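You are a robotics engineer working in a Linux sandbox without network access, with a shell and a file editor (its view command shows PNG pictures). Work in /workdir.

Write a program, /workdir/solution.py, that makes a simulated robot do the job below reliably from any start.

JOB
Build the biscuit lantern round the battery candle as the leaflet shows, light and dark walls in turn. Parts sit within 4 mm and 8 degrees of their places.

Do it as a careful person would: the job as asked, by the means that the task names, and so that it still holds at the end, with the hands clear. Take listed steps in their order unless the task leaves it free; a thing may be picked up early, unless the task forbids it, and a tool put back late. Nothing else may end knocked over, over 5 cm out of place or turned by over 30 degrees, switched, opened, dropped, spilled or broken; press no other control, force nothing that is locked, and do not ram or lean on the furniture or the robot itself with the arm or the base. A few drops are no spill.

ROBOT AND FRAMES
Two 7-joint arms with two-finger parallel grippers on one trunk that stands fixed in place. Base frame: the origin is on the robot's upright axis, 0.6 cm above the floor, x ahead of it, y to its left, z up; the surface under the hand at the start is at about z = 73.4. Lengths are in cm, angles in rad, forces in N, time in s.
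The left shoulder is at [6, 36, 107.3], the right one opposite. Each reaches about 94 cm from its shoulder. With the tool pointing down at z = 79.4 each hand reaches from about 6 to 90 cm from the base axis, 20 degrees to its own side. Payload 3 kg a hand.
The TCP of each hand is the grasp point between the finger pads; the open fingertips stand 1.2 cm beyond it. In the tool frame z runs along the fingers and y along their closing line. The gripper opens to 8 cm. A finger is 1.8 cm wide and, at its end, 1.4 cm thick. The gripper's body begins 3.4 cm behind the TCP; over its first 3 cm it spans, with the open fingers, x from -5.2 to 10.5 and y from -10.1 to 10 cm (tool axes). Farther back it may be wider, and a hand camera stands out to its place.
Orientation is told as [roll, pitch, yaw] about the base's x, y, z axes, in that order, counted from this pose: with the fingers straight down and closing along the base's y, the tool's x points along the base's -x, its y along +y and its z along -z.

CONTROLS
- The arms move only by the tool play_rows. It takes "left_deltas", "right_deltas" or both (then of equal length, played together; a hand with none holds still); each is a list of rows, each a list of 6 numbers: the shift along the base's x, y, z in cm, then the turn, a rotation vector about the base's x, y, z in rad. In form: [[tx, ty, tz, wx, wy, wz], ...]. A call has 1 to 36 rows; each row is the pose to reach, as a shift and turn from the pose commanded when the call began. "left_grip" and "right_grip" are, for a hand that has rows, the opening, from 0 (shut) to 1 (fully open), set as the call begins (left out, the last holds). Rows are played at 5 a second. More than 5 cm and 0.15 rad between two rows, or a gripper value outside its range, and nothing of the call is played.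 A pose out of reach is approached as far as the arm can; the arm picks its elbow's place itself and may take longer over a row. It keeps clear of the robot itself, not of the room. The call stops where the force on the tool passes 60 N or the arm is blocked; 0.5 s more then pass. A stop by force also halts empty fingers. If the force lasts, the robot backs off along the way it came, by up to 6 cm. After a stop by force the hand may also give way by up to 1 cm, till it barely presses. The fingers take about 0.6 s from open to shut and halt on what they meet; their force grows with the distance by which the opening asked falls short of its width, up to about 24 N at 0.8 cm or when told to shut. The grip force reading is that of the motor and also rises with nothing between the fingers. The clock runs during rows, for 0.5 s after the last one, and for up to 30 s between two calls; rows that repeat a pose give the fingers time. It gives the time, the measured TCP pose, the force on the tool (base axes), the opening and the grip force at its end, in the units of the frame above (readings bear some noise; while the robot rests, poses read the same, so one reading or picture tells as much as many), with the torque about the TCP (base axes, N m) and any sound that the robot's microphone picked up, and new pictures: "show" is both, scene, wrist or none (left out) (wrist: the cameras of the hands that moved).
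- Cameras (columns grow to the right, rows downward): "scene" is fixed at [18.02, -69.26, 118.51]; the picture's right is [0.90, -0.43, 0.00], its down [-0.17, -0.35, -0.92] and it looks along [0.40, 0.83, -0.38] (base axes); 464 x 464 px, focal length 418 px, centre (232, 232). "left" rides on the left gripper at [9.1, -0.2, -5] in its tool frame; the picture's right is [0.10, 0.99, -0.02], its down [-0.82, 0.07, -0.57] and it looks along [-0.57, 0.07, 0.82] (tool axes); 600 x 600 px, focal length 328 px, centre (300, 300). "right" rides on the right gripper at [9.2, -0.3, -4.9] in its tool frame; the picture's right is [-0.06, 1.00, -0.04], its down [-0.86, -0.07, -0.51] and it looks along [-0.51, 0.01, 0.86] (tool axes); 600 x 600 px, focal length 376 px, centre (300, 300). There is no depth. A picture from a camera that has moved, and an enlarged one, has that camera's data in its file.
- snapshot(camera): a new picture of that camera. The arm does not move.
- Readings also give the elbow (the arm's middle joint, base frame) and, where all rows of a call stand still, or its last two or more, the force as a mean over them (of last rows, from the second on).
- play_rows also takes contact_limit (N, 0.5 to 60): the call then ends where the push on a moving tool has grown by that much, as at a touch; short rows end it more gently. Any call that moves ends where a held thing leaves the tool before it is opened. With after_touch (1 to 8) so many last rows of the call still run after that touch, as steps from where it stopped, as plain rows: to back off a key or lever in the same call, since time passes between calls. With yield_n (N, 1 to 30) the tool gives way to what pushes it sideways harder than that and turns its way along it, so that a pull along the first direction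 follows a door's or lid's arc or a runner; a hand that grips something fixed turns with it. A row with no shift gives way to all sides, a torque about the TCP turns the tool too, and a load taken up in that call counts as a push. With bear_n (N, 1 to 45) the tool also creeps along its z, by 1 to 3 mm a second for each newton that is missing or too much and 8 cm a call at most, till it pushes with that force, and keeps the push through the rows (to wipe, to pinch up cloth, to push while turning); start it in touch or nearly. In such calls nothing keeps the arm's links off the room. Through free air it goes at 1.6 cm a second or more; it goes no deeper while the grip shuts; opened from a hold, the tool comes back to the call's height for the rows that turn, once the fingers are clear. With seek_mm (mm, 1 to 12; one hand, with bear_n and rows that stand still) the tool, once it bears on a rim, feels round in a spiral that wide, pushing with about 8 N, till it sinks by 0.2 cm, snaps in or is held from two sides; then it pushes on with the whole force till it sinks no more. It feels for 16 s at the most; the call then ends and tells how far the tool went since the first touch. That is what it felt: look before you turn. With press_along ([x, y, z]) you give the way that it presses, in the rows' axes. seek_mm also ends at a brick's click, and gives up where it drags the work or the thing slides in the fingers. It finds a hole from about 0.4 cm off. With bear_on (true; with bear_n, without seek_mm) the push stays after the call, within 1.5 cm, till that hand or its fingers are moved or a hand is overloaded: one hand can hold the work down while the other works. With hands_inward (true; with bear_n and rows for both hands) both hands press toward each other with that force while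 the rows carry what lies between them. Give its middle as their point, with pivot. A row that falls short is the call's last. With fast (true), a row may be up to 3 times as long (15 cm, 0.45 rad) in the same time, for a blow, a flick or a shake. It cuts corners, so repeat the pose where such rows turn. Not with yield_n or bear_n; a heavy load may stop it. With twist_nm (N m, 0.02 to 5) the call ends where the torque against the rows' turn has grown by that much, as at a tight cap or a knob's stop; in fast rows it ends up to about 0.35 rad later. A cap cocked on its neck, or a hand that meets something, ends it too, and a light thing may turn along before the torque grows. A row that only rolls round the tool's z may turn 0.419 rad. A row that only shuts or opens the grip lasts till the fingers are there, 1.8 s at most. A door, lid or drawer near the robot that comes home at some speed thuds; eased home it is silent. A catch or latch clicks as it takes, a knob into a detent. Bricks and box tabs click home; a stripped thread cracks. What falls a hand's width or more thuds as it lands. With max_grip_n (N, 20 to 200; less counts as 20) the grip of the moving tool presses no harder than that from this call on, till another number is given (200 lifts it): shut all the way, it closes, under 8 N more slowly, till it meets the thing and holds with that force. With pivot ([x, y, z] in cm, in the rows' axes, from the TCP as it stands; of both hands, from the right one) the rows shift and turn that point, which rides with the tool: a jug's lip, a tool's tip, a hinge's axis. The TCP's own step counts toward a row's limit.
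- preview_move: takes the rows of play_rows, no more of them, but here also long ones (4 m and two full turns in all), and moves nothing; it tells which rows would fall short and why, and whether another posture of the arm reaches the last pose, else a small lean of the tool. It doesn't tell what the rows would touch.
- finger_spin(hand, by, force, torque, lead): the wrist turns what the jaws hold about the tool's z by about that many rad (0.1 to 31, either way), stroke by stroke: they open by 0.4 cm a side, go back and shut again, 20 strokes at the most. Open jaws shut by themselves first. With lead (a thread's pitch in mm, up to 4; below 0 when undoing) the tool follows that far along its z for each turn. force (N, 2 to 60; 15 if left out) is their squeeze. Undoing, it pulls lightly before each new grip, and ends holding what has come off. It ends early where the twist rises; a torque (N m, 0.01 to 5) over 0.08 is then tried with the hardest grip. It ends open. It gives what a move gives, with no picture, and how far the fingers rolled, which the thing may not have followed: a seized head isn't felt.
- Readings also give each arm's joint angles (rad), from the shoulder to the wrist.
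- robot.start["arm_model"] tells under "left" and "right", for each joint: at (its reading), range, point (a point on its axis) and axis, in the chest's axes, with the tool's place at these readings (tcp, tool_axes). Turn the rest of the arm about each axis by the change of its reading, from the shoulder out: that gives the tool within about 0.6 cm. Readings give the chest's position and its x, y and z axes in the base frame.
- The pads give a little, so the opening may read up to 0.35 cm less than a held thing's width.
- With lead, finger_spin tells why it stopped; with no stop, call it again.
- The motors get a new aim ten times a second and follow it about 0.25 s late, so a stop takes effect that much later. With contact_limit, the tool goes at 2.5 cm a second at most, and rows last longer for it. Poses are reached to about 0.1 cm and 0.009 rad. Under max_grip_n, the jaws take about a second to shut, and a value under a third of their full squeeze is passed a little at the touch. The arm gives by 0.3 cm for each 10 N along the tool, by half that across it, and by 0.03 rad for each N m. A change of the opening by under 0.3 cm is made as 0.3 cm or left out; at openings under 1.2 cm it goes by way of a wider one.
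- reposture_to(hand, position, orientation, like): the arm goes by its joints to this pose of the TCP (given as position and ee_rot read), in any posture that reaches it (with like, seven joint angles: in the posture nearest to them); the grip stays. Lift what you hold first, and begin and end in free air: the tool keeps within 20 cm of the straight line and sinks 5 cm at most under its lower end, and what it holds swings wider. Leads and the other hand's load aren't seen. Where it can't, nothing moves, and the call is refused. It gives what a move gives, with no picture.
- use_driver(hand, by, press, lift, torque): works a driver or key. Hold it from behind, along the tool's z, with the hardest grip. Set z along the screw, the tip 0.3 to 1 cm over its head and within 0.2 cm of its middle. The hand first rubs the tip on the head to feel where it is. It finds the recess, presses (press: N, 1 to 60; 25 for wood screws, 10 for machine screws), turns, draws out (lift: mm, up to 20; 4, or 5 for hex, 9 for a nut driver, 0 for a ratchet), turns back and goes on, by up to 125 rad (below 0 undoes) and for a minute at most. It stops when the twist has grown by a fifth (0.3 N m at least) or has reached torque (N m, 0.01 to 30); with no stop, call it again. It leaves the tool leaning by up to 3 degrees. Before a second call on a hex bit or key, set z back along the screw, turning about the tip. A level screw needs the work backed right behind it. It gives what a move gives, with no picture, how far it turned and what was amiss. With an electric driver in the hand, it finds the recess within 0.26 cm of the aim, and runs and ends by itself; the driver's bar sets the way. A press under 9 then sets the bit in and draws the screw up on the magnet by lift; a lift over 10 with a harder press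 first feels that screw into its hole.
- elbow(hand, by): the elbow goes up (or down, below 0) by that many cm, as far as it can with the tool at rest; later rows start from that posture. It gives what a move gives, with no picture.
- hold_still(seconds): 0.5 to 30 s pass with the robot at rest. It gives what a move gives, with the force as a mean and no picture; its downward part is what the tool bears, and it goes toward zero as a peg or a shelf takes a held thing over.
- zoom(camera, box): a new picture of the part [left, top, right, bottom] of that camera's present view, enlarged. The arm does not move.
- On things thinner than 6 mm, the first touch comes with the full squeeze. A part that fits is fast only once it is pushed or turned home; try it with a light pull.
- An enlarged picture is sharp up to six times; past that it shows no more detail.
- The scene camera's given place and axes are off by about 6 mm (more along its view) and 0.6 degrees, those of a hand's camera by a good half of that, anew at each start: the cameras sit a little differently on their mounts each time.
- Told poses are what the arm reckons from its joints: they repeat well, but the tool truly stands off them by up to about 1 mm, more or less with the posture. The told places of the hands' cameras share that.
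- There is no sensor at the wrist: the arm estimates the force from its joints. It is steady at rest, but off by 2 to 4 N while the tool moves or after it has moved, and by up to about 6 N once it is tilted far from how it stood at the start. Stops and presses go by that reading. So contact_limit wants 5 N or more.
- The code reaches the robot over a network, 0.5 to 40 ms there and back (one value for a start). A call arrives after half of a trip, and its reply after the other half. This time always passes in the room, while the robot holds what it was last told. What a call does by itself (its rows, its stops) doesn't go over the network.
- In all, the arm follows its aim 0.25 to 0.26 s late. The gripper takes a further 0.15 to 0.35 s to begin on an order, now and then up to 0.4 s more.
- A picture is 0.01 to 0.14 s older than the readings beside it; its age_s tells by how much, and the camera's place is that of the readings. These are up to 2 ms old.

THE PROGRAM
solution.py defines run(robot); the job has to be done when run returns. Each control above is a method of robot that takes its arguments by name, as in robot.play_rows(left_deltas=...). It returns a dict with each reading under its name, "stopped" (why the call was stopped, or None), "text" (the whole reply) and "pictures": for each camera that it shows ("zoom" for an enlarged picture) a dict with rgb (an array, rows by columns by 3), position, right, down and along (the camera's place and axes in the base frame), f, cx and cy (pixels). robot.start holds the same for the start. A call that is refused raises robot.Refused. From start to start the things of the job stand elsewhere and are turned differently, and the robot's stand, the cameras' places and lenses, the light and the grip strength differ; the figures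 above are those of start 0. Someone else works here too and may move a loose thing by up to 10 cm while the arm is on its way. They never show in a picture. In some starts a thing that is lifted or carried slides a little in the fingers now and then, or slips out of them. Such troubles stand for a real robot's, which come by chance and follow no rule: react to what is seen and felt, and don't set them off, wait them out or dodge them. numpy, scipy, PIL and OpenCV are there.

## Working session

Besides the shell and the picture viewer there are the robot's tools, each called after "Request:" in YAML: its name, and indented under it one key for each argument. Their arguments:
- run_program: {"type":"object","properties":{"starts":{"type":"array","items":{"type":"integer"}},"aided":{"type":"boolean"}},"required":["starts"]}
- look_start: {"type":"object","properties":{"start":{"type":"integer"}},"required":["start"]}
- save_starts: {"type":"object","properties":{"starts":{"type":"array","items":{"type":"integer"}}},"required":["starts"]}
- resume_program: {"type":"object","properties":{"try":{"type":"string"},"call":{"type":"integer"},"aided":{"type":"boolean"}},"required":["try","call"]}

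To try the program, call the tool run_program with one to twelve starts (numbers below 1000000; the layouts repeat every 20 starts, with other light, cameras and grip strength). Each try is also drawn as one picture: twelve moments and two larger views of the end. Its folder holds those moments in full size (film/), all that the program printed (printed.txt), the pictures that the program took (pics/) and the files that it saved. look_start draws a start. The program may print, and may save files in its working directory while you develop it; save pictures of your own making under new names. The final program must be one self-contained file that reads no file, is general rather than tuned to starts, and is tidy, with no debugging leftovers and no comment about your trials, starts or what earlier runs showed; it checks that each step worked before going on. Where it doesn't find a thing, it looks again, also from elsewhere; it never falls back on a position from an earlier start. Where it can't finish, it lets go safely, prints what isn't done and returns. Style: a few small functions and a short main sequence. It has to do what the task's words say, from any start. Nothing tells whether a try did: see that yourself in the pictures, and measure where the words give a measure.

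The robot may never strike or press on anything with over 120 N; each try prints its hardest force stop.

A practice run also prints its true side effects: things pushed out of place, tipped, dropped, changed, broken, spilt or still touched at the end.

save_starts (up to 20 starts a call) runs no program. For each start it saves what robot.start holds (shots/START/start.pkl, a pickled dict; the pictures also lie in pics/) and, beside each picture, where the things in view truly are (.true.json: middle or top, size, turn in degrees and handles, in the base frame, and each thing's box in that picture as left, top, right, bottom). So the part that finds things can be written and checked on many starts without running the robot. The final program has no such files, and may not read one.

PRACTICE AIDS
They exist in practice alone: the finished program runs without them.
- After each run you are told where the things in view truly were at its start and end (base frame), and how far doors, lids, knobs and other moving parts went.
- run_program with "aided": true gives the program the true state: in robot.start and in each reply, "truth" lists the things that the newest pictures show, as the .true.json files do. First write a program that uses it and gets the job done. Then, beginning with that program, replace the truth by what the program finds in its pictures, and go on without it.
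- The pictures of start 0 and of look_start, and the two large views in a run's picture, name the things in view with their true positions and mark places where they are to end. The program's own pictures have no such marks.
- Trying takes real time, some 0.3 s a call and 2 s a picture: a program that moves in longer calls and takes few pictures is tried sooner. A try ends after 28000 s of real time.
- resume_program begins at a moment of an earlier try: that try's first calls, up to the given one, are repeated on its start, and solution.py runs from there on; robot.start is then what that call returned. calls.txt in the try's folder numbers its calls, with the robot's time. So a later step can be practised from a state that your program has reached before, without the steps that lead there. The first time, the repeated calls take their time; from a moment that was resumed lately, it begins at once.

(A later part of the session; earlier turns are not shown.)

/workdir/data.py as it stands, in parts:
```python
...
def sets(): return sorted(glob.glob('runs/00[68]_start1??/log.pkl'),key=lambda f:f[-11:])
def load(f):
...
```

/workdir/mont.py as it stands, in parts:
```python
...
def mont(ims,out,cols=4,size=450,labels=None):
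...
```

```bash
cd /workdir && ls && cat build.sh && wc -l src/*.py dev/*.py
```

```text
base0.py
base1.py
basefit.pkl
build.sh
data.py
dev
lay.py
meas.py
mont.py
pics
runs
shots
solution.py
src
start0
t1.py
t2.py
t3.py
t4.py
v
#!/bin/sh
cat src/*.py "$@" > solution.py && python3 -c "import solution"
  111 src/a_geometry.py
   40 src/b_parts.py
   98 src/c_vision.py
  106 src/d_arm.py
   47 src/e_setup.py
   55 dev/collect.py
   30 dev/exp1.py
  487 total
```

```bash
cd /workdir && cat src/a_geometry.py src/b_parts.py src/c_vision.py
```

```text
import itertools

import cv2
import numpy as np
from numpy.linalg import inv, norm
from scipy import ndimage, optimize
from scipy.spatial.transform import Rotation

X, Y, Z = np.eye(3)
DOWN = np.diag([-1.0, 1, -1, 1])


# ---------------------------------------------------------------- geometry

def frame(shift=(0, 0, 0), turn=(0, 0, 0)):
    """4 x 4 pose from a shift and a rotation vector, or a stack of poses from stacks of them."""
    shift, turn = np.broadcast_arrays(np.asarray(shift, float), np.asarray(turn, float))
    pose = np.zeros(shift.shape[:-1] + (4, 4))
    pose[..., :3, :3] = Rotation.from_rotvec(turn.reshape(-1, 3).copy()).as_matrix().reshape(shift.shape + (3,))
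    pose[..., :3, 3], pose[..., 3, 3] = shift, 1
    return pose


def turn_of(pose):
    return Rotation.from_matrix(pose[..., :3, :3]).as_rotvec()


def twist_of(pose):
    return np.r_[pose[:3, 3], turn_of(pose)]


def moved(pose, points):
    return np.asarray(points) @ np.swapaxes(pose[..., :3, :3], -1, -2) + pose[..., None, :3, 3]


def unit(vectors):
    return vectors / np.maximum(norm(vectors, axis=-1, keepdims=True), 1e-9)


def swing(a, b):
    """Shortest rotation vector that takes the direction a to b."""
    axis = np.cross(a, b)
    return unit(axis) * np.arctan2(norm(axis, axis=-1), np.sum(a * b, axis=-1))[..., None]


def circle(count):
    return np.arange(count) * 2 * np.pi / count


def lathe(profile, sides=32):
    """Vertex grid of a solid turned from an anticlockwise (radius, height) outline; a flat faces x."""
    radius, height = np.array(profile, float).T[:, :, None]
    angle = (np.arange(sides + 1) + 0.5) * 2 * np.pi / sides
    radius = radius / np.cos(np.pi / sides)
    return np.stack([radius * np.cos(angle), radius * np.sin(angle), height + 0 * angle], axis=-1)


def box(low, high):
    low, high = np.array(low, float), np.array(high, float)
    return (lathe([(0, -1), (1, -1), (1, 1), (0, 1)], 4) + 1) / 2 * (high - low) + low


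class Shape:
    """Solids as triangles, points on their edges (with the two faces' normals) and points on their faces."""

    def __init__(self, *grids, spacing=0.25):
        triangles, edges, skin = [], [], []
        for solid, grid in enumerate(grids):
            a, b = grid[:, :-1], grid[:, 1:]
            c, d = np.roll(b, -1, axis=0), np.roll(a, -1, axis=0)
            normals = unit(np.cross(c - a, d - b))
            for i, j in np.argwhere(norm(normals, axis=-1) > 0.5):
                p, q, r, s, normal = a[i, j], b[i, j], c[i, j], d[i, j], normals[i, j]
                triangles += [(p, q, r), (p, r, s)]
                for end, other in (q, normals[i - 1, j]), (s, normals[i, j - 1]):
                    edges += [(p + t * (end - p), unit(end - p), normal, other)
                              for t in self.steps(norm(end - p), spacing)]
                skin += [np.r_[(p + u * (q - p)) * (1 - v) + (s + u * (r - s)) * v, normal, solid]
                         for v in self.steps(norm(s - p), spacing)
                         for u in self.steps(norm((q - p) * (1 - v) + (r - s) * v), spacing)]
        self.triangles, self.edges, self.skin = np.array(triangles), np.array(edges), np.array(skin)
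        self.corners = np.unique(self.triangles.reshape(-1, 3).round(4), axis=0)
        self.points = np.vstack([self.corners, self.edges[:, 0], self.skin[:, :3]])
        self.middle = (self.corners.min(axis=0) + self.corners.max(axis=0)) / 2
        self.radius = norm(self.corners - self.middle, axis=1).max()

    @staticmethod
    def steps(length, spacing):
        count = int(np.ceil(length / spacing - 1e-6))
        return (np.arange(count) + 0.5) / max(count, 1)

    def outline(self, pose, eye, screens=()):
        """Edge points that show from eye, their directions, and the outward normal of those on the silhouette."""
        point, along, first, second = np.swapaxes(self.edges, 0, 1)
        sight = moved(inv(pose), [eye]) - point
        facing = np.sum(first * sight, axis=1) > 0, np.sum(second * sight, axis=1) > 0
        rim = facing[0] != facing[1]
        crease = (np.sum(first * second, axis=1) < 0.3) | (abs((first - second) @ pose[2, :3]) > 0.55)
        keep = np.flatnonzero(rim | crease & facing[0])
        keep = keep[~hidden(eye, moved(pose, point[keep]), np.vstack([moved(pose, self.triangles), *screens]))]
        return point[keep], along[keep], (unit(first + second) * rim[:, None])[keep]


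def hidden(eye, points, triangles):
    """Which points lie behind one of the triangles, seen from eye."""
    corners = triangles - eye
    sides = np.cross(np.roll(corners, -1, axis=1), np.roll(corners, -2, axis=1))
    volume = np.sum(sides[:, 0] * corners[:, 0], axis=1)
    real = abs(volume) > 1e-4
    u, v, w = np.swapaxes(sides[real] / volume[real, None, None], 0, 1) @ (points - eye).T
    return ((u >= 0) & (v >= 0) & (w >= 0) & (u + v + w > 1.002)).any(axis=0)


# ---------------------------------------------------------------- the kit (cm, at scale 1; z = 0 is a part's foot)

FLOOR, RAIL, SLOT, WALL_HEIGHT = 1.82, 3.0, 4.8, 8.8
PLUG, DECK, TUBE = 0.8, 1.4, 6.6


def disc(radius, low, high, sides=32):
    return lathe([(0, low), (radius, low), (radius, high), (0, high)], sides)


def ring(radius):
    return [lathe([(0.82, 0), (radius - 0.06, 0), (radius, 0.06), (radius, 1.24), (radius - 0.06, 1.3), (0.82, 1.3)])]


def crescent():
    angle = np.linspace(-1, 1, 25)[:, None]
    outer = 2.0 * (np.sin(2.27 * angle) * X - np.cos(2.27 * angle) * Z) + 4.72 * Z
    inner = 1.53 * (np.sin(1.66 * angle) * X - np.cos(1.66 * angle) * Z) + 5.88 * Z
    return [np.array([outer + 0.34 * Y, outer - 0.34 * Y, inner - 0.34 * Y, inner + 0.34 * Y]), disc(0.28, 0, 2.73, 12)]


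WALL = [box((-2.3, -0.3, 0), (2.3, 0.3, WALL_HEIGHT))]
SOLIDS = {
    "base": [lathe([(5.135, FLOOR), (5.608, FLOOR), (5.608, RAIL), (5.305, RAIL), (5.135, 2.83)], 6),
             lathe([(3.992, FLOOR), (4.468, FLOOR), (4.468, 2.84), (4.308, RAIL), (3.992, RAIL)], 6),
             lathe([(1.915, FLOOR), (2.353, FLOOR), (2.353, 2.39), (2.04, 2.39), (1.915, 2.265)]),
             disc(6.39, 1.19, FLOOR, 6), disc(8, 0, 1.19, 48)],
    "candle": [lathe([(0, 0), (1.8, 0), (1.8, 1.7), (1.7, 1.8), (0, 1.8)]),
               lathe([(0, 1.8), (0.22, 1.8), (0.4, 2.4), (0.28, 2.95), (0.05, 3.5), (0, 3.5)], 12)],
    "star wall": WALL,
    "arch wall": WALL,
    "roof": [disc(6.0, PLUG, DECK, 6), disc(4.3, 0, PLUG, 6),
             lathe([(0.35, DECK), (0.7, DECK), (0.7, 6.48), (0.58, TUBE), (0.43, TUBE), (0.35, 6.5)], 20)],
    "large ring": ring(2.76),
    "small ring": ring(2.07),
    "dome": [lathe([(0.82, 0), (1.6, 0), (1.72, 0.55), (1.62, 1.15), (1.38, 1.75), (1.02, 2.2), (0.82, 2.2)])],
    "crescent": crescent(),
}


# ---------------------------------------------------------------- seeing

class View:
    """One picture with the pose of its camera."""

    def __init__(self, picture, pose):
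        self.rgb = np.asarray(picture["rgb"], np.float32)
        self.pose, self.f = pose, picture["f"]
        self.centre = np.array([picture["cx"], picture["cy"]]) - 0.5
        self.white = np.full(3, 180.0)
        self.screens = []

    def project(self, points):
        local = (points - self.pose[:3, 3]) @ self.pose[:3, :3]
        return local[..., :2] / np.maximum(local[..., 2:], 0.1) * self.f + self.centre

    def shows(self, pixels):
        return ((pixels > 2) & (pixels < len(self.rgb) - 3)).all(axis=-1)

    def colours(self, pixels):
        """Colours at these pixels, as shares of white."""
        grid = pixels.reshape(len(pixels), -1, 2).astype(np.float32)
        found = cv2.remap(self.rgb, grid, None, cv2.INTER_LINEAR, borderMode=cv2.BORDER_REPLICATE)
        return found.reshape(pixels.shape[:-1] + (3,)) / self.white.astype(np.float32)


def edge_profiles(view, shape, pose, step, span, screens):
    """Contrast across each visible model edge, in steps (cm), and how a small motion of the part shifts that edge."""
    point, along, outward = shape.outline(pose, view.pose[:3, 3], view.screens + list(screens))
    keep = np.flatnonzero(view.shows(view.project(moved(pose, point))))
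    if len(keep) < 8:
        return np.zeros((0, 2 * span + 1)), np.zeros((0, 6))
    keep = keep[::1 + len(keep) // 500]
    point, along = moved(pose, point[keep]), along[keep] @ pose[:3, :3].T
    pixel = view.project(point)
    scale = view.f / np.mean((point - view.pose[:3, 3]) @ view.pose[:3, 2])
    tangent = unit(view.project(point + 0.01 * along) - pixel)
    normal = tangent[:, ::-1] * [1, -1]
    motions = [X, Y, Z] + [np.cross(axis, point - pose[:3, 3]) for axis in (X, Y, Z)]
    shifts = [np.sum((view.project(point + 1e-3 * m) - pixel) * normal, axis=1) / scale / 1e-3 for m in motions]

    def strip(offset):
        across = (np.arange(-span, span + 1) * step * scale + offset)[:, None, None] * normal[:, None, None]
        beside = np.linspace(-1, 1, 4)[:, None] * np.clip(0.08 * scale, 1, 4) * tangent[:, None, None]
        return view.colours(pixel[:, None, None] + across + beside).mean(axis=2)

    half = max(0.7 * step * scale, 1.2)
    change = np.sqrt(strip(half)) - np.sqrt(strip(-half))
    return norm(2 * change - 1.4 * change.mean(axis=2, keepdims=True), axis=2), np.array(shifts).T


def nudged(pose, twist):
    """The pose shifted, and turned about its own origin, in base axes."""
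    return frame(pose[:3, 3] + twist[:3], twist[3:]) @ frame(-pose[:3, 3]) @ pose


def best_twist(support, shifts, start, spread):
    """Random search for the motion that puts most edges on their support; unit is the allowed give."""
    rng = np.random.default_rng(0)
    rows, span = np.arange(len(support)), support.shape[1] // 2
    best, cover = start, np.eye(6) * spread ** 2
    for count in 3000, 700, 700, 700:
        trials = np.vstack([best, rng.multivariate_normal(best, cover, count)])
        index = np.clip(np.rint((trials - start) @ shifts.T), -span, span).astype(int) + span
        score = support[rows, index].mean(axis=1) - 0.002 * np.sum(trials ** 2, axis=1)
        elite = trials[np.argsort(-score)[:25]]
        best, cover = elite[0], np.cov(elite.T) * 0.7
    return best


def fit(shape, pose, views, give, screens=(), steps=(0.1, 0.05, 0.025, 0.012, 0.012)):
    """Pose that lays the model's edges on those in the pictures, and the share of edges that are met.

    give: six twists (columns, or their diagonal) by which the pose may well be off."""
    give, x, quality = np.diag(give) if np.ndim(give) == 1 else give, np.zeros(6), 0.0
    for stage, step in enumerate(steps):
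        span = 24 if stage == 0 else 12
        found = [edge_profiles(view, shape, nudged(pose, give @ x), step, span, screens) for view in views]
        contrast, shifts = np.vstack([f[0] for f in found]), np.vstack([f[1] for f in found]) @ give / step
        if len(contrast) == 0:
            return pose, 0.0
        support = contrast ** 2 / (contrast ** 2 + 0.05 ** 2)
        if step > 0.02:
            spread = min(1.0, span / 3 / np.sqrt(np.mean(np.sum(shifts ** 2, axis=1))))
            x = best_twist(ndimage.gaussian_filter1d(support, 0.8, axis=1), shifts, x, spread)
            continue
        offsets, rows = np.arange(-span, span + 1), np.arange(len(contrast))
        contrast = ndimage.gaussian_filter1d(contrast, 1, axis=1)
        peaks = (contrast == ndimage.maximum_filter1d(contrast, 3, axis=1)) * (abs(offsets) < span) * support
        index = np.argmax(peaks * np.exp(-(offsets / 7) ** 2), axis=1)
        wanted = offsets[index] + shifts @ x
        for _ in range(8):
            weight = peaks[rows, index] / (1 + ((wanted - shifts @ x) / 2.5) ** 2)
            x = np.linalg.solve(shifts.T * weight @ shifts + 40 * np.eye(6), shifts.T * weight @ wanted)
        quality = np.mean(peaks[rows, index] * (abs(wanted - shifts @ x) < 7))
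    return nudged(pose, give @ x), quality
```

```bash
cd /workdir && cat src/d_arm.py src/e_setup.py dev/collect.py dev/exp1.py data.py mont.py
```

```text
# ---------------------------------------------------------------- the arms

class Arm:
    """One arm with its gripper and hand camera."""

    def __init__(self, robot, side):
        self.robot, self.side, self.sign = robot, side, 1 if side == "left" else -1
        self.model = {key: np.array(value) for key, value in robot.start["arm_model"][side].items()}
        self.chest = np.array(robot.start["chest position"])
        self.shoulder = self.chest + self.model["point"][0]
        self.read(robot.start)
        picture = robot.start["pictures"][side]
        camera = frame(picture["position"])
        camera[:3, :3] = np.transpose([picture["right"], picture["down"], picture["along"]])
        self.mount = inv(self.pose) @ frame(camera[:3, 3], turn_of(camera))
        self.f, self.width = picture["f"], len(picture["rgb"])

    def read(self, reply):
        turn = Rotation.from_euler("xyz", reply[self.side + "_ee_rot"]).as_rotvec()
        self.pose = frame(reply[self.side + "_position"], turn) @ DOWN
        self.force, self.gap = np.array(reply[self.side + "_wrist_force"]), reply[self.side + "_finger_gap"]

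    def bearing(self, point):
        return np.arctan2(point[..., 1] - self.shoulder[1], point[..., 0] - self.shoulder[0])

    def split(self, pose):
        """Place, lean and heading of the tool; the heading is counted within the wrist's range."""
        lean = swing(-Z, pose[..., :3, 2])
        middle = self.bearing(pose[..., :3, 3] - 20 * pose[..., :3, 2]) + self.sign * self.model["range"][6].mean()
        heading = (turn_of(frame(turn=-lean) @ pose @ DOWN)[..., 2] - middle + np.pi) % (2 * np.pi) - np.pi + middle
        return np.concatenate([pose[..., :3, 3], lean, heading[..., None]], axis=-1)

    def forward(self, joints):
        """Tool poses and Jacobians for rows of joint angles."""
        pose, axes, points = frame(np.tile(self.chest, (len(joints), 1))), [], []
        for angle, axis, point in zip((joints - self.model["at"]).T, unit(self.model["axis"]), self.model["point"]):
            axes.append(pose[:, :3, :3] @ axis)
            points.append(moved(pose, [point])[:, 0])
            pose = pose @ frame(point, angle[:, None] * axis) @ frame(-point)
        tool = frame(self.model["tcp"])
        tool[:3, :3] = self.model["tool_axes"].T
        pose = pose @ tool
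        return pose, np.concatenate([np.cross(axes, pose[:, :3, 3] - points) / 30, axes], axis=2).transpose(1, 2, 0)

    def solve(self, poses):
        """Elbow-up joint angles for these poses, and which of them are reached with room to spare."""
        low, high = (self.model["range"] + [0.2, -0.2]).T
        low[3] = 0.85
        bearing = self.bearing(poses[:, :3, 3])
        joints = np.tile([0, 0.4, 0, 1.7, 0, 1.0, 0], (len(poses), 1))
        joints[:, 0], joints[:, 6] = -self.sign * bearing, self.sign * (self.split(poses)[:, 6] - bearing)
        for _ in range(18):
            pose, jacobian = self.forward(joints)
            error = np.c_[(poses - pose)[:, :3, 3] / 30, turn_of(poses @ inv(pose))]
            jacobian[:, :, 2] *= 0.3
            back = jacobian.transpose(0, 2, 1)
            change = (back @ np.linalg.solve(jacobian @ back + 0.003 * np.eye(6), error[..., None]))[..., 0]
            joints = np.clip(joints + np.clip(change, -0.4, 0.4) * [1, 1, 0.3, 1, 1, 1, 1], low, high)
        return joints, norm(error, axis=1) < 0.003

    def path(self, goals, pace):
        """Poses, one for each row, through the goals at up to pace cm a row."""
        stops, rows = self.split(np.array([self.pose, *goals])), []
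        for start, way in zip(stops, np.diff(stops, axis=0)):
            count = int(np.ceil(max(0.1, norm(way[:3]) / pace, (norm(way[3:6]) + abs(way[6])) / 0.14)))
            rows += [start + way * (i + 1) / count for i in range(count)]
        rows = np.array(rows)
        return frame(rows[:, :3], rows[:, 3:6]) @ frame(turn=rows[:, 6:] * Z) @ DOWN

    def rows(self, poses):
        return {self.side + "_deltas": np.c_[(poses - self.pose)[:, :3, 3], turn_of(poses @ inv(self.pose))].tolist()}

    def move(self, *goals, pace=4.0, rest=0, gap=None, **options):
        """Go through the goals and rest there for some rows; gives the reason for a stop, or None."""
        poses = np.array([*self.path(goals, pace), *[goals[-1]] * rest])
        if gap is not None:
            options[self.side + "_grip"] = float(np.clip(gap / 8, 0, 1))
        for part in np.array_split(poses, (len(poses) + 35) // 36):
            reply = self.robot.play_rows(**self.rows(part), **options)
            self.read(reply)
            if reply["stopped"] or norm((self.pose - part[-1])[:3, 3]) > 0.8 or norm(turn_of(inv(self.pose) @ part[-1])) > 0.05:
                return reply["stopped"] or "fell short"
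        return None

    def picture(self, target=None, radius=None):
        """The hand camera's whole view, or an enlarged one of a ball round the target."""
        camera = self.pose @ self.mount
        if target is None:
            return View(self.robot.snapshot(camera=self.side)["pictures"][self.side], camera)
        local = moved(inv(camera), [target])[0]
        half = int(np.clip(radius * norm(local) / local[2] ** 2 * self.f, self.width / 12, self.width / 2 - 1))
        u, v = np.clip(local[:2] / local[2] * self.f + self.width / 2, half, self.width - half).astype(int).tolist()
        reply = self.robot.zoom(camera=self.side, box=[u - half, v - half, u + half, v + half])
        return View(reply["pictures"]["zoom"], camera)

    def vantage(self, target, heading, distance, lean=0.0):
        """Reachable pose that shows the target to the camera; the tool leans outward as far as it has to."""
        across = np.cross(unit((target - self.shoulder) * [1, 1, 0]), Z)
        turned = frame(turn=np.arange(lean, 1.0, 0.1)[:, None] * across) @ frame(turn=heading * Z) @ DOWN
        poses = frame(target) @ turned @ frame(-self.mount[:3, 3] - distance * unit(Z - 0.36 * X))
        return poses[np.argmax(self.solve(poses)[1])]

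    def park(self):
        return self.move(frame(self.shoulder + [36, 8 * self.sign, 0]) @ DOWN)


# ---------------------------------------------------------------- finding the base and truing the cameras

def spot_base(view, height):
    """Where the white double ring of the base shows best on a level plane at this height, and how well."""
    cell, best = 0.25, (0, None, 1)
    ground = np.stack(np.meshgrid(np.arange(30, 105, cell), np.arange(-45, 50, cell), height, indexing="ij"), -1)[:, :, 0]
    pixels = view.project(ground)
    blue = ndimage.gaussian_filter(view.colours(pixels)[..., 2] * view.shows(pixels), 1.2)
    spread = np.sqrt(ndimage.uniform_filter(blue ** 2, 61) - ndimage.uniform_filter(blue, 61) ** 2 + 0.002)
    radius = np.hypot(*np.mgrid[-30:31, -30:31]) * cell
    for size in np.arange(0.84, 1.13, 0.02):
        pattern = np.interp(radius / size, [1.5, 2.1, 2.7, 3.5, 4.2, 4.8, 5.5, 6.5], [0, 0.8, 0, 0, 1, 0.6, 1, 0])
        score = cv2.filter2D(blue, -1, (pattern - pattern.mean()) / pattern.std() / pattern.size) / spread
        best = max(best, (score.max(), ground.reshape(-1, 3)[score.argmax()], size), key=lambda found: found[0])
    return best


def sight_base(view, shape, height):
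    """Pose of a base of scale 1 that fits this picture, or None."""
    score, place, size = spot_base(view, height)
    if score < 0.4:
        return None
    place = view.pose[:3, 3] + (place - view.pose[:3, 3]) / size
    give = np.diag([0.4, 0.4, 0, 0.01, 0.01, 0.07])
    give[:3, 2] = 0.03 * (place - view.pose[:3, 3])
    starts = [frame(place - 2.6 * Z, heading * Z) for heading in np.radians([-24, -12, 0, 12, 24])]
    pose, quality = max((fit(shape, start, [view], give) for start in starts), key=lambda found: found[1])
    pose, quality = fit(shape, pose, [view], give)
    return pose if quality > 0.6 else None


def true_up(arms, sightings):
    """Pose and scale of the base, and the cameras' true mounts, from (arm, tool pose, base as seen by the camera)."""
    def errors(x):
        mounts = {arm: arm.mount @ frame(fix[:3], fix[3:]) for arm, fix in zip(arms, x[5:].reshape(2, 6))}
        misses = [twist_of(inv(frame(x[:3], x[3] * Z)) @ tool @ mounts[arm] @ frame(seen[:3, 3] * x[4], turn_of(seen)))
                  for arm, tool, seen in sightings]
        return np.r_[np.ravel(misses / np.repeat([0.03, 0.0015], 3)), x[5:] / np.repeat([0.3, 0.006] * 2, 3)]

    arm, tool, seen = sightings[0]
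    start = np.r_[twist_of(tool @ arm.mount @ seen)[[0, 1, 2, 5]], 1, np.zeros(12)]
    x = optimize.least_squares(errors, start, loss="soft_l1", f_scale=1.5, x_scale="jac").x
    for arm, fix in zip(arms, x[5:].reshape(2, 6)):
        arm.mount = arm.mount @ frame(fix[:3], fix[3:])
    return frame(x[:3], x[3] * Z), x[4]

import pickle,time
np.set_printoptions(precision=3,suppress=True,linewidth=150)
LOG=[];TRUTH={}
class Spy:
    def __init__(s,r): s.r=r;s.start=r.start;s.Refused=r.Refused;s.note(r.start)
    def note(s,d):
        for t in d.get('truth') or []: TRUTH[(t['name'],tuple(t['centre']))]=t
    def __getattr__(s,n):
        def f(**k):
            d=getattr(s.r,n)(**k);s.note(d);return d
        return f
def run(robot):
    t0=time.time();out=open('log.txt','w')
    robot=Spy(robot)
    arms=[Arm(robot,'left'),Arm(robot,'right')];shape=Shape(*SOLIDS['base']);m0=[a.mount for a in arms]
    def shot(a,tag,*k):
        v=a.picture(*k);LOG.append(dict(tag=tag,side=a.side,tool=a.pose,gap=a.gap,rgb=v.rgb.astype(np.uint8),f=v.f,cx=v.centre[0]+.5,cy=v.centre[1]+.5));return v
    def go(a,*g,**k):
        r=a.move(*g,**k)
        if r: print('STOP',a.side,r,a.split(g[-1]),a.split(a.pose))
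    mid=(arms[0].pose[1,3]+arms[1].pose[1,3])/2
    found=[]
    for a in arms:
        go(a,frame([50,mid+a.sign*20,108],-a.sign*.5*Z)@DOWN)
        found.append(spot_base(shot(a,'first'),77.4))
    print(found,file=out)
    place=max(found,key=lambda f:f[0])[1];S=[]
    for a,b in (arms,arms[::-1]):
        b.park()
        for h,d,l in [(1.2,24,0),(0,42,0),(0,30,.55),(0,21,0),(-1.5,36,.4),(-2.9,24,0)]:
            go(a,a.vantage(place,a.bearing(place)+a.sign*h,d,l),rest=2)
            v=shot(a,'cal',place-Z,10);T=sight_base(v,shape,77.4)
            if T is None: print('no base',a.side,h,d,l)
            else: S.append((a,a.pose,inv(v.pose)@T))
    B,s=true_up(arms,S)
    print('base',twist_of(B),s*16,[(t['centre'],t['size'][0],t['foot_top_z']) for t in TRUTH.values() if 'base' in t['name']][:1])
    for a,t,c in S: print(twist_of(inv(B)@t@a.mount@frame(c[:3,3]*s,turn_of(c))),file=out)
    for a,b in (arms[::-1],arms):
        b.park()
        for x,y,h in [(-8,3,0),(-8,22,0),(-12,20,-1.57),(6,20,-1.57)]:
            go(a,a.vantage(moved(B,[[x,y*a.sign,0]])[0],h*a.sign,36),rest=1);shot(a,'survey')
        seen=set()
        for t in list(TRUTH.values()):
            c=np.array(t['centre'])
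            if 'carton' not in t['name'] and any(k in t['name'] for k in ['candle','wall','roof','ring','dome','crescent']) and (c[1]-B[1,3])*a.sign>0 and t['name'] not in seen:
                seen.add(t['name'])
                for h in (0,-1.6):
                    go(a,a.vantage(c,a.bearing(c)+h*a.sign,27),rest=1);shot(a,t['name'],c,max(t['size'])/2+2);LOG[-1]['centre']=c
    for a in arms:
        T=frame(a.shoulder+[40,0,0])@DOWN;a.move(T)
        for i in range(5):
            print(a.split(a.pose)-a.split(T),file=out);a.read(robot.hold_still(seconds=.5))
    pickle.dump(dict(log=LOG,truth=list(TRUTH.values()),B=B,s=s,mount={a.side:a.mount for a in arms},m0=m0),open('log.pkl','wb'))
    print('real',time.time()-t0)

np.set_printoptions(precision=3,suppress=True,linewidth=170)
def run(robot):
    out=open('log.txt','w')
    a=Arm(robot,'left');b=Arm(robot,'right');aim=[a.pose.copy()]
    def go(T,pace=4,rest=0,gap=None,**k):
        real=a.pose;a.pose=aim[0];P=np.array([*a.path([T],pace),*[T]*rest]);rows=a.rows(P)
        if gap is not None: k['left_grip']=gap/8
        r=robot.play_rows(**rows,**k);a.read(r);aim[0]=a.pose.copy() if r['stopped'] else T
        return r
    T=frame([64,7,95],-1.6*Z)@DOWN
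    r=go(T);print('err',a.split(a.pose)-a.split(T),r['time_s'],file=out)
    for d in [(0,0,0)]*3+[(.03,0,0)]*5+[(0,-.05,0)]*4+[(0,0,-.5)]*4+[(0,0,2)]:
        T=frame(d)@T;r=go(T,rest=2,pace=.3);print(d,a.split(a.pose)-a.split(T),a.force,r['time_s'],file=out)
    B=frame([64.29,7.29,74.62],-.053*Z)
    b.move(b.vantage(B[:3,3]+4*Z,1.0,46,.6))
    W=frame([70.6,23.1,74.62],np.radians(-93)*Z);G=frame([0,0,7.9])@DOWN
    go(frame(5*Z)@W@G,gap=1.8);a.picture();go(W@G,pace=1);r=go(W@G,gap=0);print(r['text'],file=out)
    go(frame(11*Z)@W@G,pace=2)
    S=B@frame([-SLOT,0,FLOOR],-np.pi/2*Z)
    go(frame(9*Z)@S@G);go(frame(1.8*Z)@S@G);a.picture();b.picture(B[:3,3]+5*Z,10)
    for d in [(0,0),(.08,0),(-.08,0),(.15,0),(-.15,0),(.25,0),(-.25,0),(0,.12),(0,-.12),(0,.22),(0,-.22),(0,0)]:
        T=S@frame([*d,0])@G
        go(frame(1.8*Z)@T,pace=1,rest=1);f0=a.force
        print(d,'above',twist_of(inv(S)@a.pose@inv(G)),f0,file=out)
        r=go(frame(-.05*Z)@T,pace=.2,contact_limit=7)
        print('   ->',twist_of(inv(S)@a.pose@inv(G)),a.force-f0,a.gap,r['stopped'],file=out)
        b.picture(S[:3,3]+Z,3.5)
    print(r['text'],file=out)
    go(aim[0],gap=1.8);go(frame(6*Z)@aim[0],pace=1);b.picture(B[:3,3]+5*Z,10)
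import glob,pickle,sys,time
exec(''.join(open(f).read() for f in sorted(glob.glob('src/*.py'))))
from mont import mont
np.set_printoptions(precision=2,suppress=True,linewidth=170)
NAMES={'battery candle':'candle','star wall':'star wall','arch wall':'arch wall','lantern roof':'roof','large ring biscuit':'large ring','small ring biscuit':'small ring','meringue dome':'dome','crescent topper':'crescent'}
def sets(): return sorted(glob.glob('runs/00[68]_start1??/log.pkl'),key=lambda f:f[-11:])
def load(f):
    d=pickle.load(open(f,'rb'));d['name']=f[-11:-8]
    for l in d['log']: l['view']=View(l,l['tool']@d['mount'][l['side']])
    T=[]
    for t in d['truth']:
        if t['name'] in NAMES and not any(norm(np.array(t['centre'])-u['centre'])<1 for u in T):
            t['kind']=NAMES[t['name']];t['pose']=frame(np.array(t['centre'])-t['size'][2]/2*Z,np.radians(t['yaw'])*Z);T.append(t)
    d['parts']=T
    return d
def draw(v,items,z=1,col=(0,255,0)):
    im=cv2.resize(v.rgb[...,::-1].astype(np.uint8),None,fx=z,fy=z,interpolation=cv2.INTER_CUBIC)
    for sh,T in items:
        P,_,_=sh.outline(T,v.pose[:3,3])
        for u in (v.project(moved(T,P))+.5)*z-.5:
            if abs(u).max()<3000: cv2.circle(im,tuple((u*16).astype(int).tolist()),12,col,-1,cv2.LINE_AA,4)
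    return im
import sys,cv2,numpy as np
def mont(ims,out,cols=4,size=450,labels=None):
    L=[]
    for i,im in enumerate(ims):
        if isinstance(im,str): lab=im.split('/')[-1][:12];im=cv2.imread(im)
        else: lab=''
        if labels: lab=labels[i]
        im=cv2.resize(im,(size,size*im.shape[0]//im.shape[1]),interpolation=cv2.INTER_AREA).copy();cv2.putText(im,lab,(3,14),0,.45,(0,255,0),1);L.append(im)
    while len(L)%cols: L.append(L[0]*0)
    cv2.imwrite(out,np.vstack([np.hstack(L[i:i+cols]) for i in range(0,len(L),cols)]))
if __name__=='__main__': mont(sys.argv[4:],sys.argv[1],int(sys.argv[2]),int(sys.argv[3]))
```

View /workdir/start0/pics/000_scene.png

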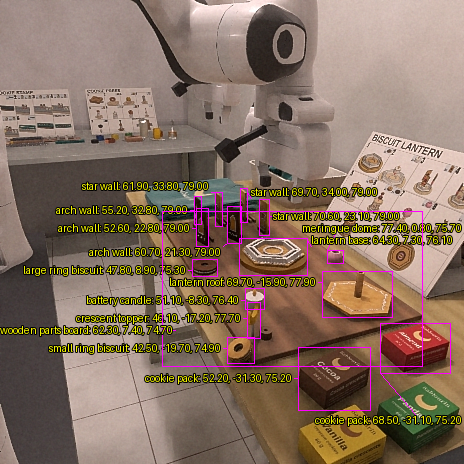

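```bash
cd /workdir && cat > t5.py <<'E'
from data import *
for f in sets():
    d=load(f)
    ims=[l['rgb'][...,::-1] for l in d['log'] if l['tag']=='survey']
    mont(ims,f'v/survey{d["name"]}.png',4,480)
d=load(sets()[0])
for t in d['truth']: print(t)
E
python3 t5.py | cut -c1-400; ls v | head -100
```

```text
{'name': 'battery candle', 'centre': [51.1, -8.3, 76.4], 'size': [3.6, 3.6, 3.5], 'yaw': 148.0, 'tilt': 0, 'foot_top_z': [74.6, 78.1], 'kind': 'candle', 'pose': array([[-0.85, -0.53,  0.  , 51.1 ],
       [ 0.53, -0.85,  0.  , -8.3 ],
       [ 0.  ,  0.  ,  1.  , 74.65],
       [ 0.  ,  0.  ,  0.  ,  1.  ]])}
{'name': 'star wall', 'centre': [61.9, 33.8, 79.0], 'size': [4.6, 0.6, 8.8], 'yaw': -96.0, 'tilt': 0, 'foot_top_z': [74.6, 83.4], 'kind': 'star wall', 'pose': array([[-0.1 ,  0.99,  0.  , 61.9 ],
       [-0.99, -0.1 ,  0.  , 33.8 ],
       [ 0.  ,  0.  ,  1.  , 74.6 ],
       [ 0.  ,  0.  ,  0.  ,  1.  ]])}
{'name': 'arch wall', 'centre': [55.2, 32.8, 79.0], 'size': [4.6, 0.6, 8.8], 'yaw': -93.0, 'tilt': 0, 'foot_top_z': [74.6, 83.4], 'kind': 'arch wall', 'pose': array([[-0.05,  1.  ,  0.  , 55.2 ],
       [-1.  , -0.05,  0.  , 32.8 ],
       [ 0.  ,  0.  ,  1.  , 74.6 ],
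       [ 0.  ,  0.  ,  0.  ,  1.  ]])}
{'name': 'star wall', 'centre': [70.6, 23.1, 79.0], 'size': [4.6, 0.6, 8.8], 'yaw': -93.0, 'tilt': 0, 'foot_top_z': [74.6, 83.4], 'kind': 'star wall', 'pose': array([[-0.05,  1.  ,  0.  , 70.6 ],
       [-1.  , -0.05,  0.  , 23.1 ],
       [ 0.  ,  0.  ,  1.  , 74.6 ],
       [ 0.  ,  0.  ,  0.  ,  1.  ]])}
{'name': 'arch wall', 'centre': [52.6, 22.8, 79.0], 'size': [4.6, 0.6, 8.8], 'yaw': 103.0, 'tilt': 0, 'foot_top_z': [74.6, 83.4], 'kind': 'arch wall', 'pose': array([[-0.22, -0.97,  0.  , 52.6 ],
       [ 0.97, -0.22,  0.  , 22.8 ],
       [ 0.  ,  0.  ,  1.  , 74.6 ],
       [ 0.  ,  0.  ,  0.  ,  1.  ]])}
{'name': 'star wall', 'centre': [69.7, 34.0, 79.0], 'size': [4.6, 0.6, 8.8], 'yaw': 82.0, 'tilt': 0, 'foot_top_z': [74.6, 83.4], 'kind': 'star wall', 'pose': array([[ 0.14, -0.99,  0.  , 69.7 ],
       [ 0.99,  0.14,  0.  , 34.  ],
       [ 0.  ,  0.  ,  1.  , 74.6 ],
       [ 0.  ,  0.  ,  0.  ,  1.  ]])}
{'name': 'arch wall', 'centre': [60.7, 21.3, 79.0], 'size': [4.6, 0.6, 8.8], 'yaw': -75.0, 'tilt': 0, 'foot_top_z': [74.6, 83.4], 'kind': 'arch wall', 'pose': array([[ 0.26,  0.97,  0.  , 60.7 ],
       [-0.97,  0.26,  0.  , 21.3 ],
       [ 0.  ,  0.  ,  1.  , 74.6 ],
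       [ 0.  ,  0.  ,  0.  ,  1.  ]])}
{'name': 'lantern roof', 'centre': [69.7, -15.9, 77.9], 'size': [13.8, 12.0, 6.6], 'yaw': -80.0, 'tilt': 0, 'foot_top_z': [74.6, 81.2], 'kind': 'roof', 'pose': array([[  0.17,   0.98,   0.  ,  69.7 ],
       [ -0.98,   0.17,   0.  , -15.9 ],
       [  0.  ,   0.  ,   1.  ,  74.6 ],
       [  0.  ,   0.  ,   0.  ,   1.  ]])}
{'name': 'large ring biscuit', 'centre': [47.8, 8.9, 75.3], 'size': [5.6, 5.6, 1.3], 'yaw': 8.0, 'tilt': 0, 'foot_top_z': [74.6, 75.9], 'kind': 'large ring', 'pose': array([[ 0.99, -0.14,  0.  , 47.8 ],
       [ 0.14,  0.99,  0.  ,  8.9 ],
       [ 0.  ,  0.  ,  1.  , 74.65],
       [ 0.  ,  0.  ,  0.  ,  1.  ]])}
{'name': 'small ring biscuit', 'centre': [42.5, -19.7, 74.9], 'size': [4.2, 4.2, 1.3], 'yaw': -103.0, 'tilt': 26, 'foot_top_z': [73.3, 76.6], 'kind': 'small ring', 'pose': array([[ -0.22,   0.97,   0.  ,  42.5 ],
       [ -0.97,  -0.22,   0.  , -19.7 ],
       [  0.  ,   0.  ,   1.  ,  74.25],
       [  0.  ,   0.  ,   0.  ,   1.  ]])}
{'name': 'meringue dome', 'centre': [77.4, 0.8, 75.7], 'size': [3.5, 3.5, 2.2], 'yaw': 79.0, 'tilt': 0, 'foot_top_z': [74.6, 76.8], 'kind': 'dome', 'pose': array([[ 0.19, -0.98,  0.  , 77.4 ],
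       [ 0.98,  0.19,  0.  ,  0.8 ],
       [ 0.  ,  0.  ,  1.  , 74.6 ],
       [ 0.  ,  0.  ,  0.  ,  1.  ]])}
{'name': 'crescent topper', 'centre': [46.1, -17.2, 77.7], 'size': [4.0, 0.7, 6.1], 'yaw': 38.0, 'tilt': 0, 'foot_top_z': [74.6, 80.7], 'kind': 'crescent', 'pose': array([[  0.79,  -0.62,   0.  ,  46.1 ],
       [  0.62,   0.79,   0.  , -17.2 ],
       [  0.  ,   0.  ,   1.  ,  74.65],
       [  0.  ,   0.  ,   0.  ,   1.  ]])}
{'name': 'cookie pack', 'centre': [52.2, -31.3, 75.2], 'size': [5.5, 8.8, 3.5], 'yaw': -82.0, 'tilt': 0, 'foot_top_z': [73.4, 76.9]}
{'name': 'cookie pack', 'centre': [68.5, -31.1, 75.2], 'size': [5.5, 8.8, 3.5], 'yaw': -93.0, 'tilt': 0, 'foot_top_z': [73.4, 76.9]}
{'name': 'cookie pack', 'centre': [57.6, -41.8, 75.2], 'size': [5.5, 8.8, 3.5], 'yaw': -87.0, 'tilt': 0, 'foot_top_z': [73.4, 76.9]}
{'name': 'cookie pack', 'centre': [45.9, -40.9, 75.2], 'size': [5.5, 8.8, 3.5], 'yaw': -89.0, 'tilt': 0, 'foot_top_z': [73.4, 76.9]}
{'name': 'lantern base', 'centre': [64.3, 7.3, 76.1], 'size': [16.0, 16.0, 3.0], 'yaw': -93.0, 'tilt': 0, 'foot_top_z': [74.6, 77.6]}
{'name': 'wooden parts board', 'centre': [62.3, 7.4, 74.7], 'size': [61.9, 34.9, 2.6], 'yaw': -93.0, 'tilt': 0, 'foot_top_z': [73.4, 76.0]}
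{'name': 'brown carton left bottom flap', 'centre': [43.7, -56.2, 74.5], 'handles': [[40.1, -57.4, 74.6]], 'moves': 'turns', 'axis': [-0.34, -0.94, 0.03], 'pivot': [47.3, -57.5, 74.5], 'now': 0.0, 'shut_open': [90.0, 0.0]}
{'name': 'leaflet', 'centre': [96.0, 0.6, 86.7], 'size': [42.0, 19.3, 26.5], 'yaw': -95.0, 'tilt': 0, 'foot_top_z': [73.4, 100.0]}
{'name': 'folded teal t-shirt', 'centre': [66.4, 56.3, 76.4], 'size': [28.6, 37.2, 2.0], 'yaw': -92.0, 'tilt': 0, 'foot_top_z': [75.4, 77.4]}
{'name': 'folded teal t-shirt', 'centre': [67.0, 55.5, 74.4], 'size': [28.6, 37.2, 2.0], 'yaw': -94.0, 'tilt': 0, 'foot_top_z': [73.1, 75.6]}
a.jpg
all_left.jpg
all_right.jpg
all_scene.jpg
b.jpg
lay.png
survey100.png
survey101.png
survey103.png
survey104.png
survey105.png
survey106.png
survey107.png
survey108.png
survey109.png
survey110.png
survey111.png
survey113.png
survey114.png
survey115.png
survey116.png
survey117.png
survey118.png
```

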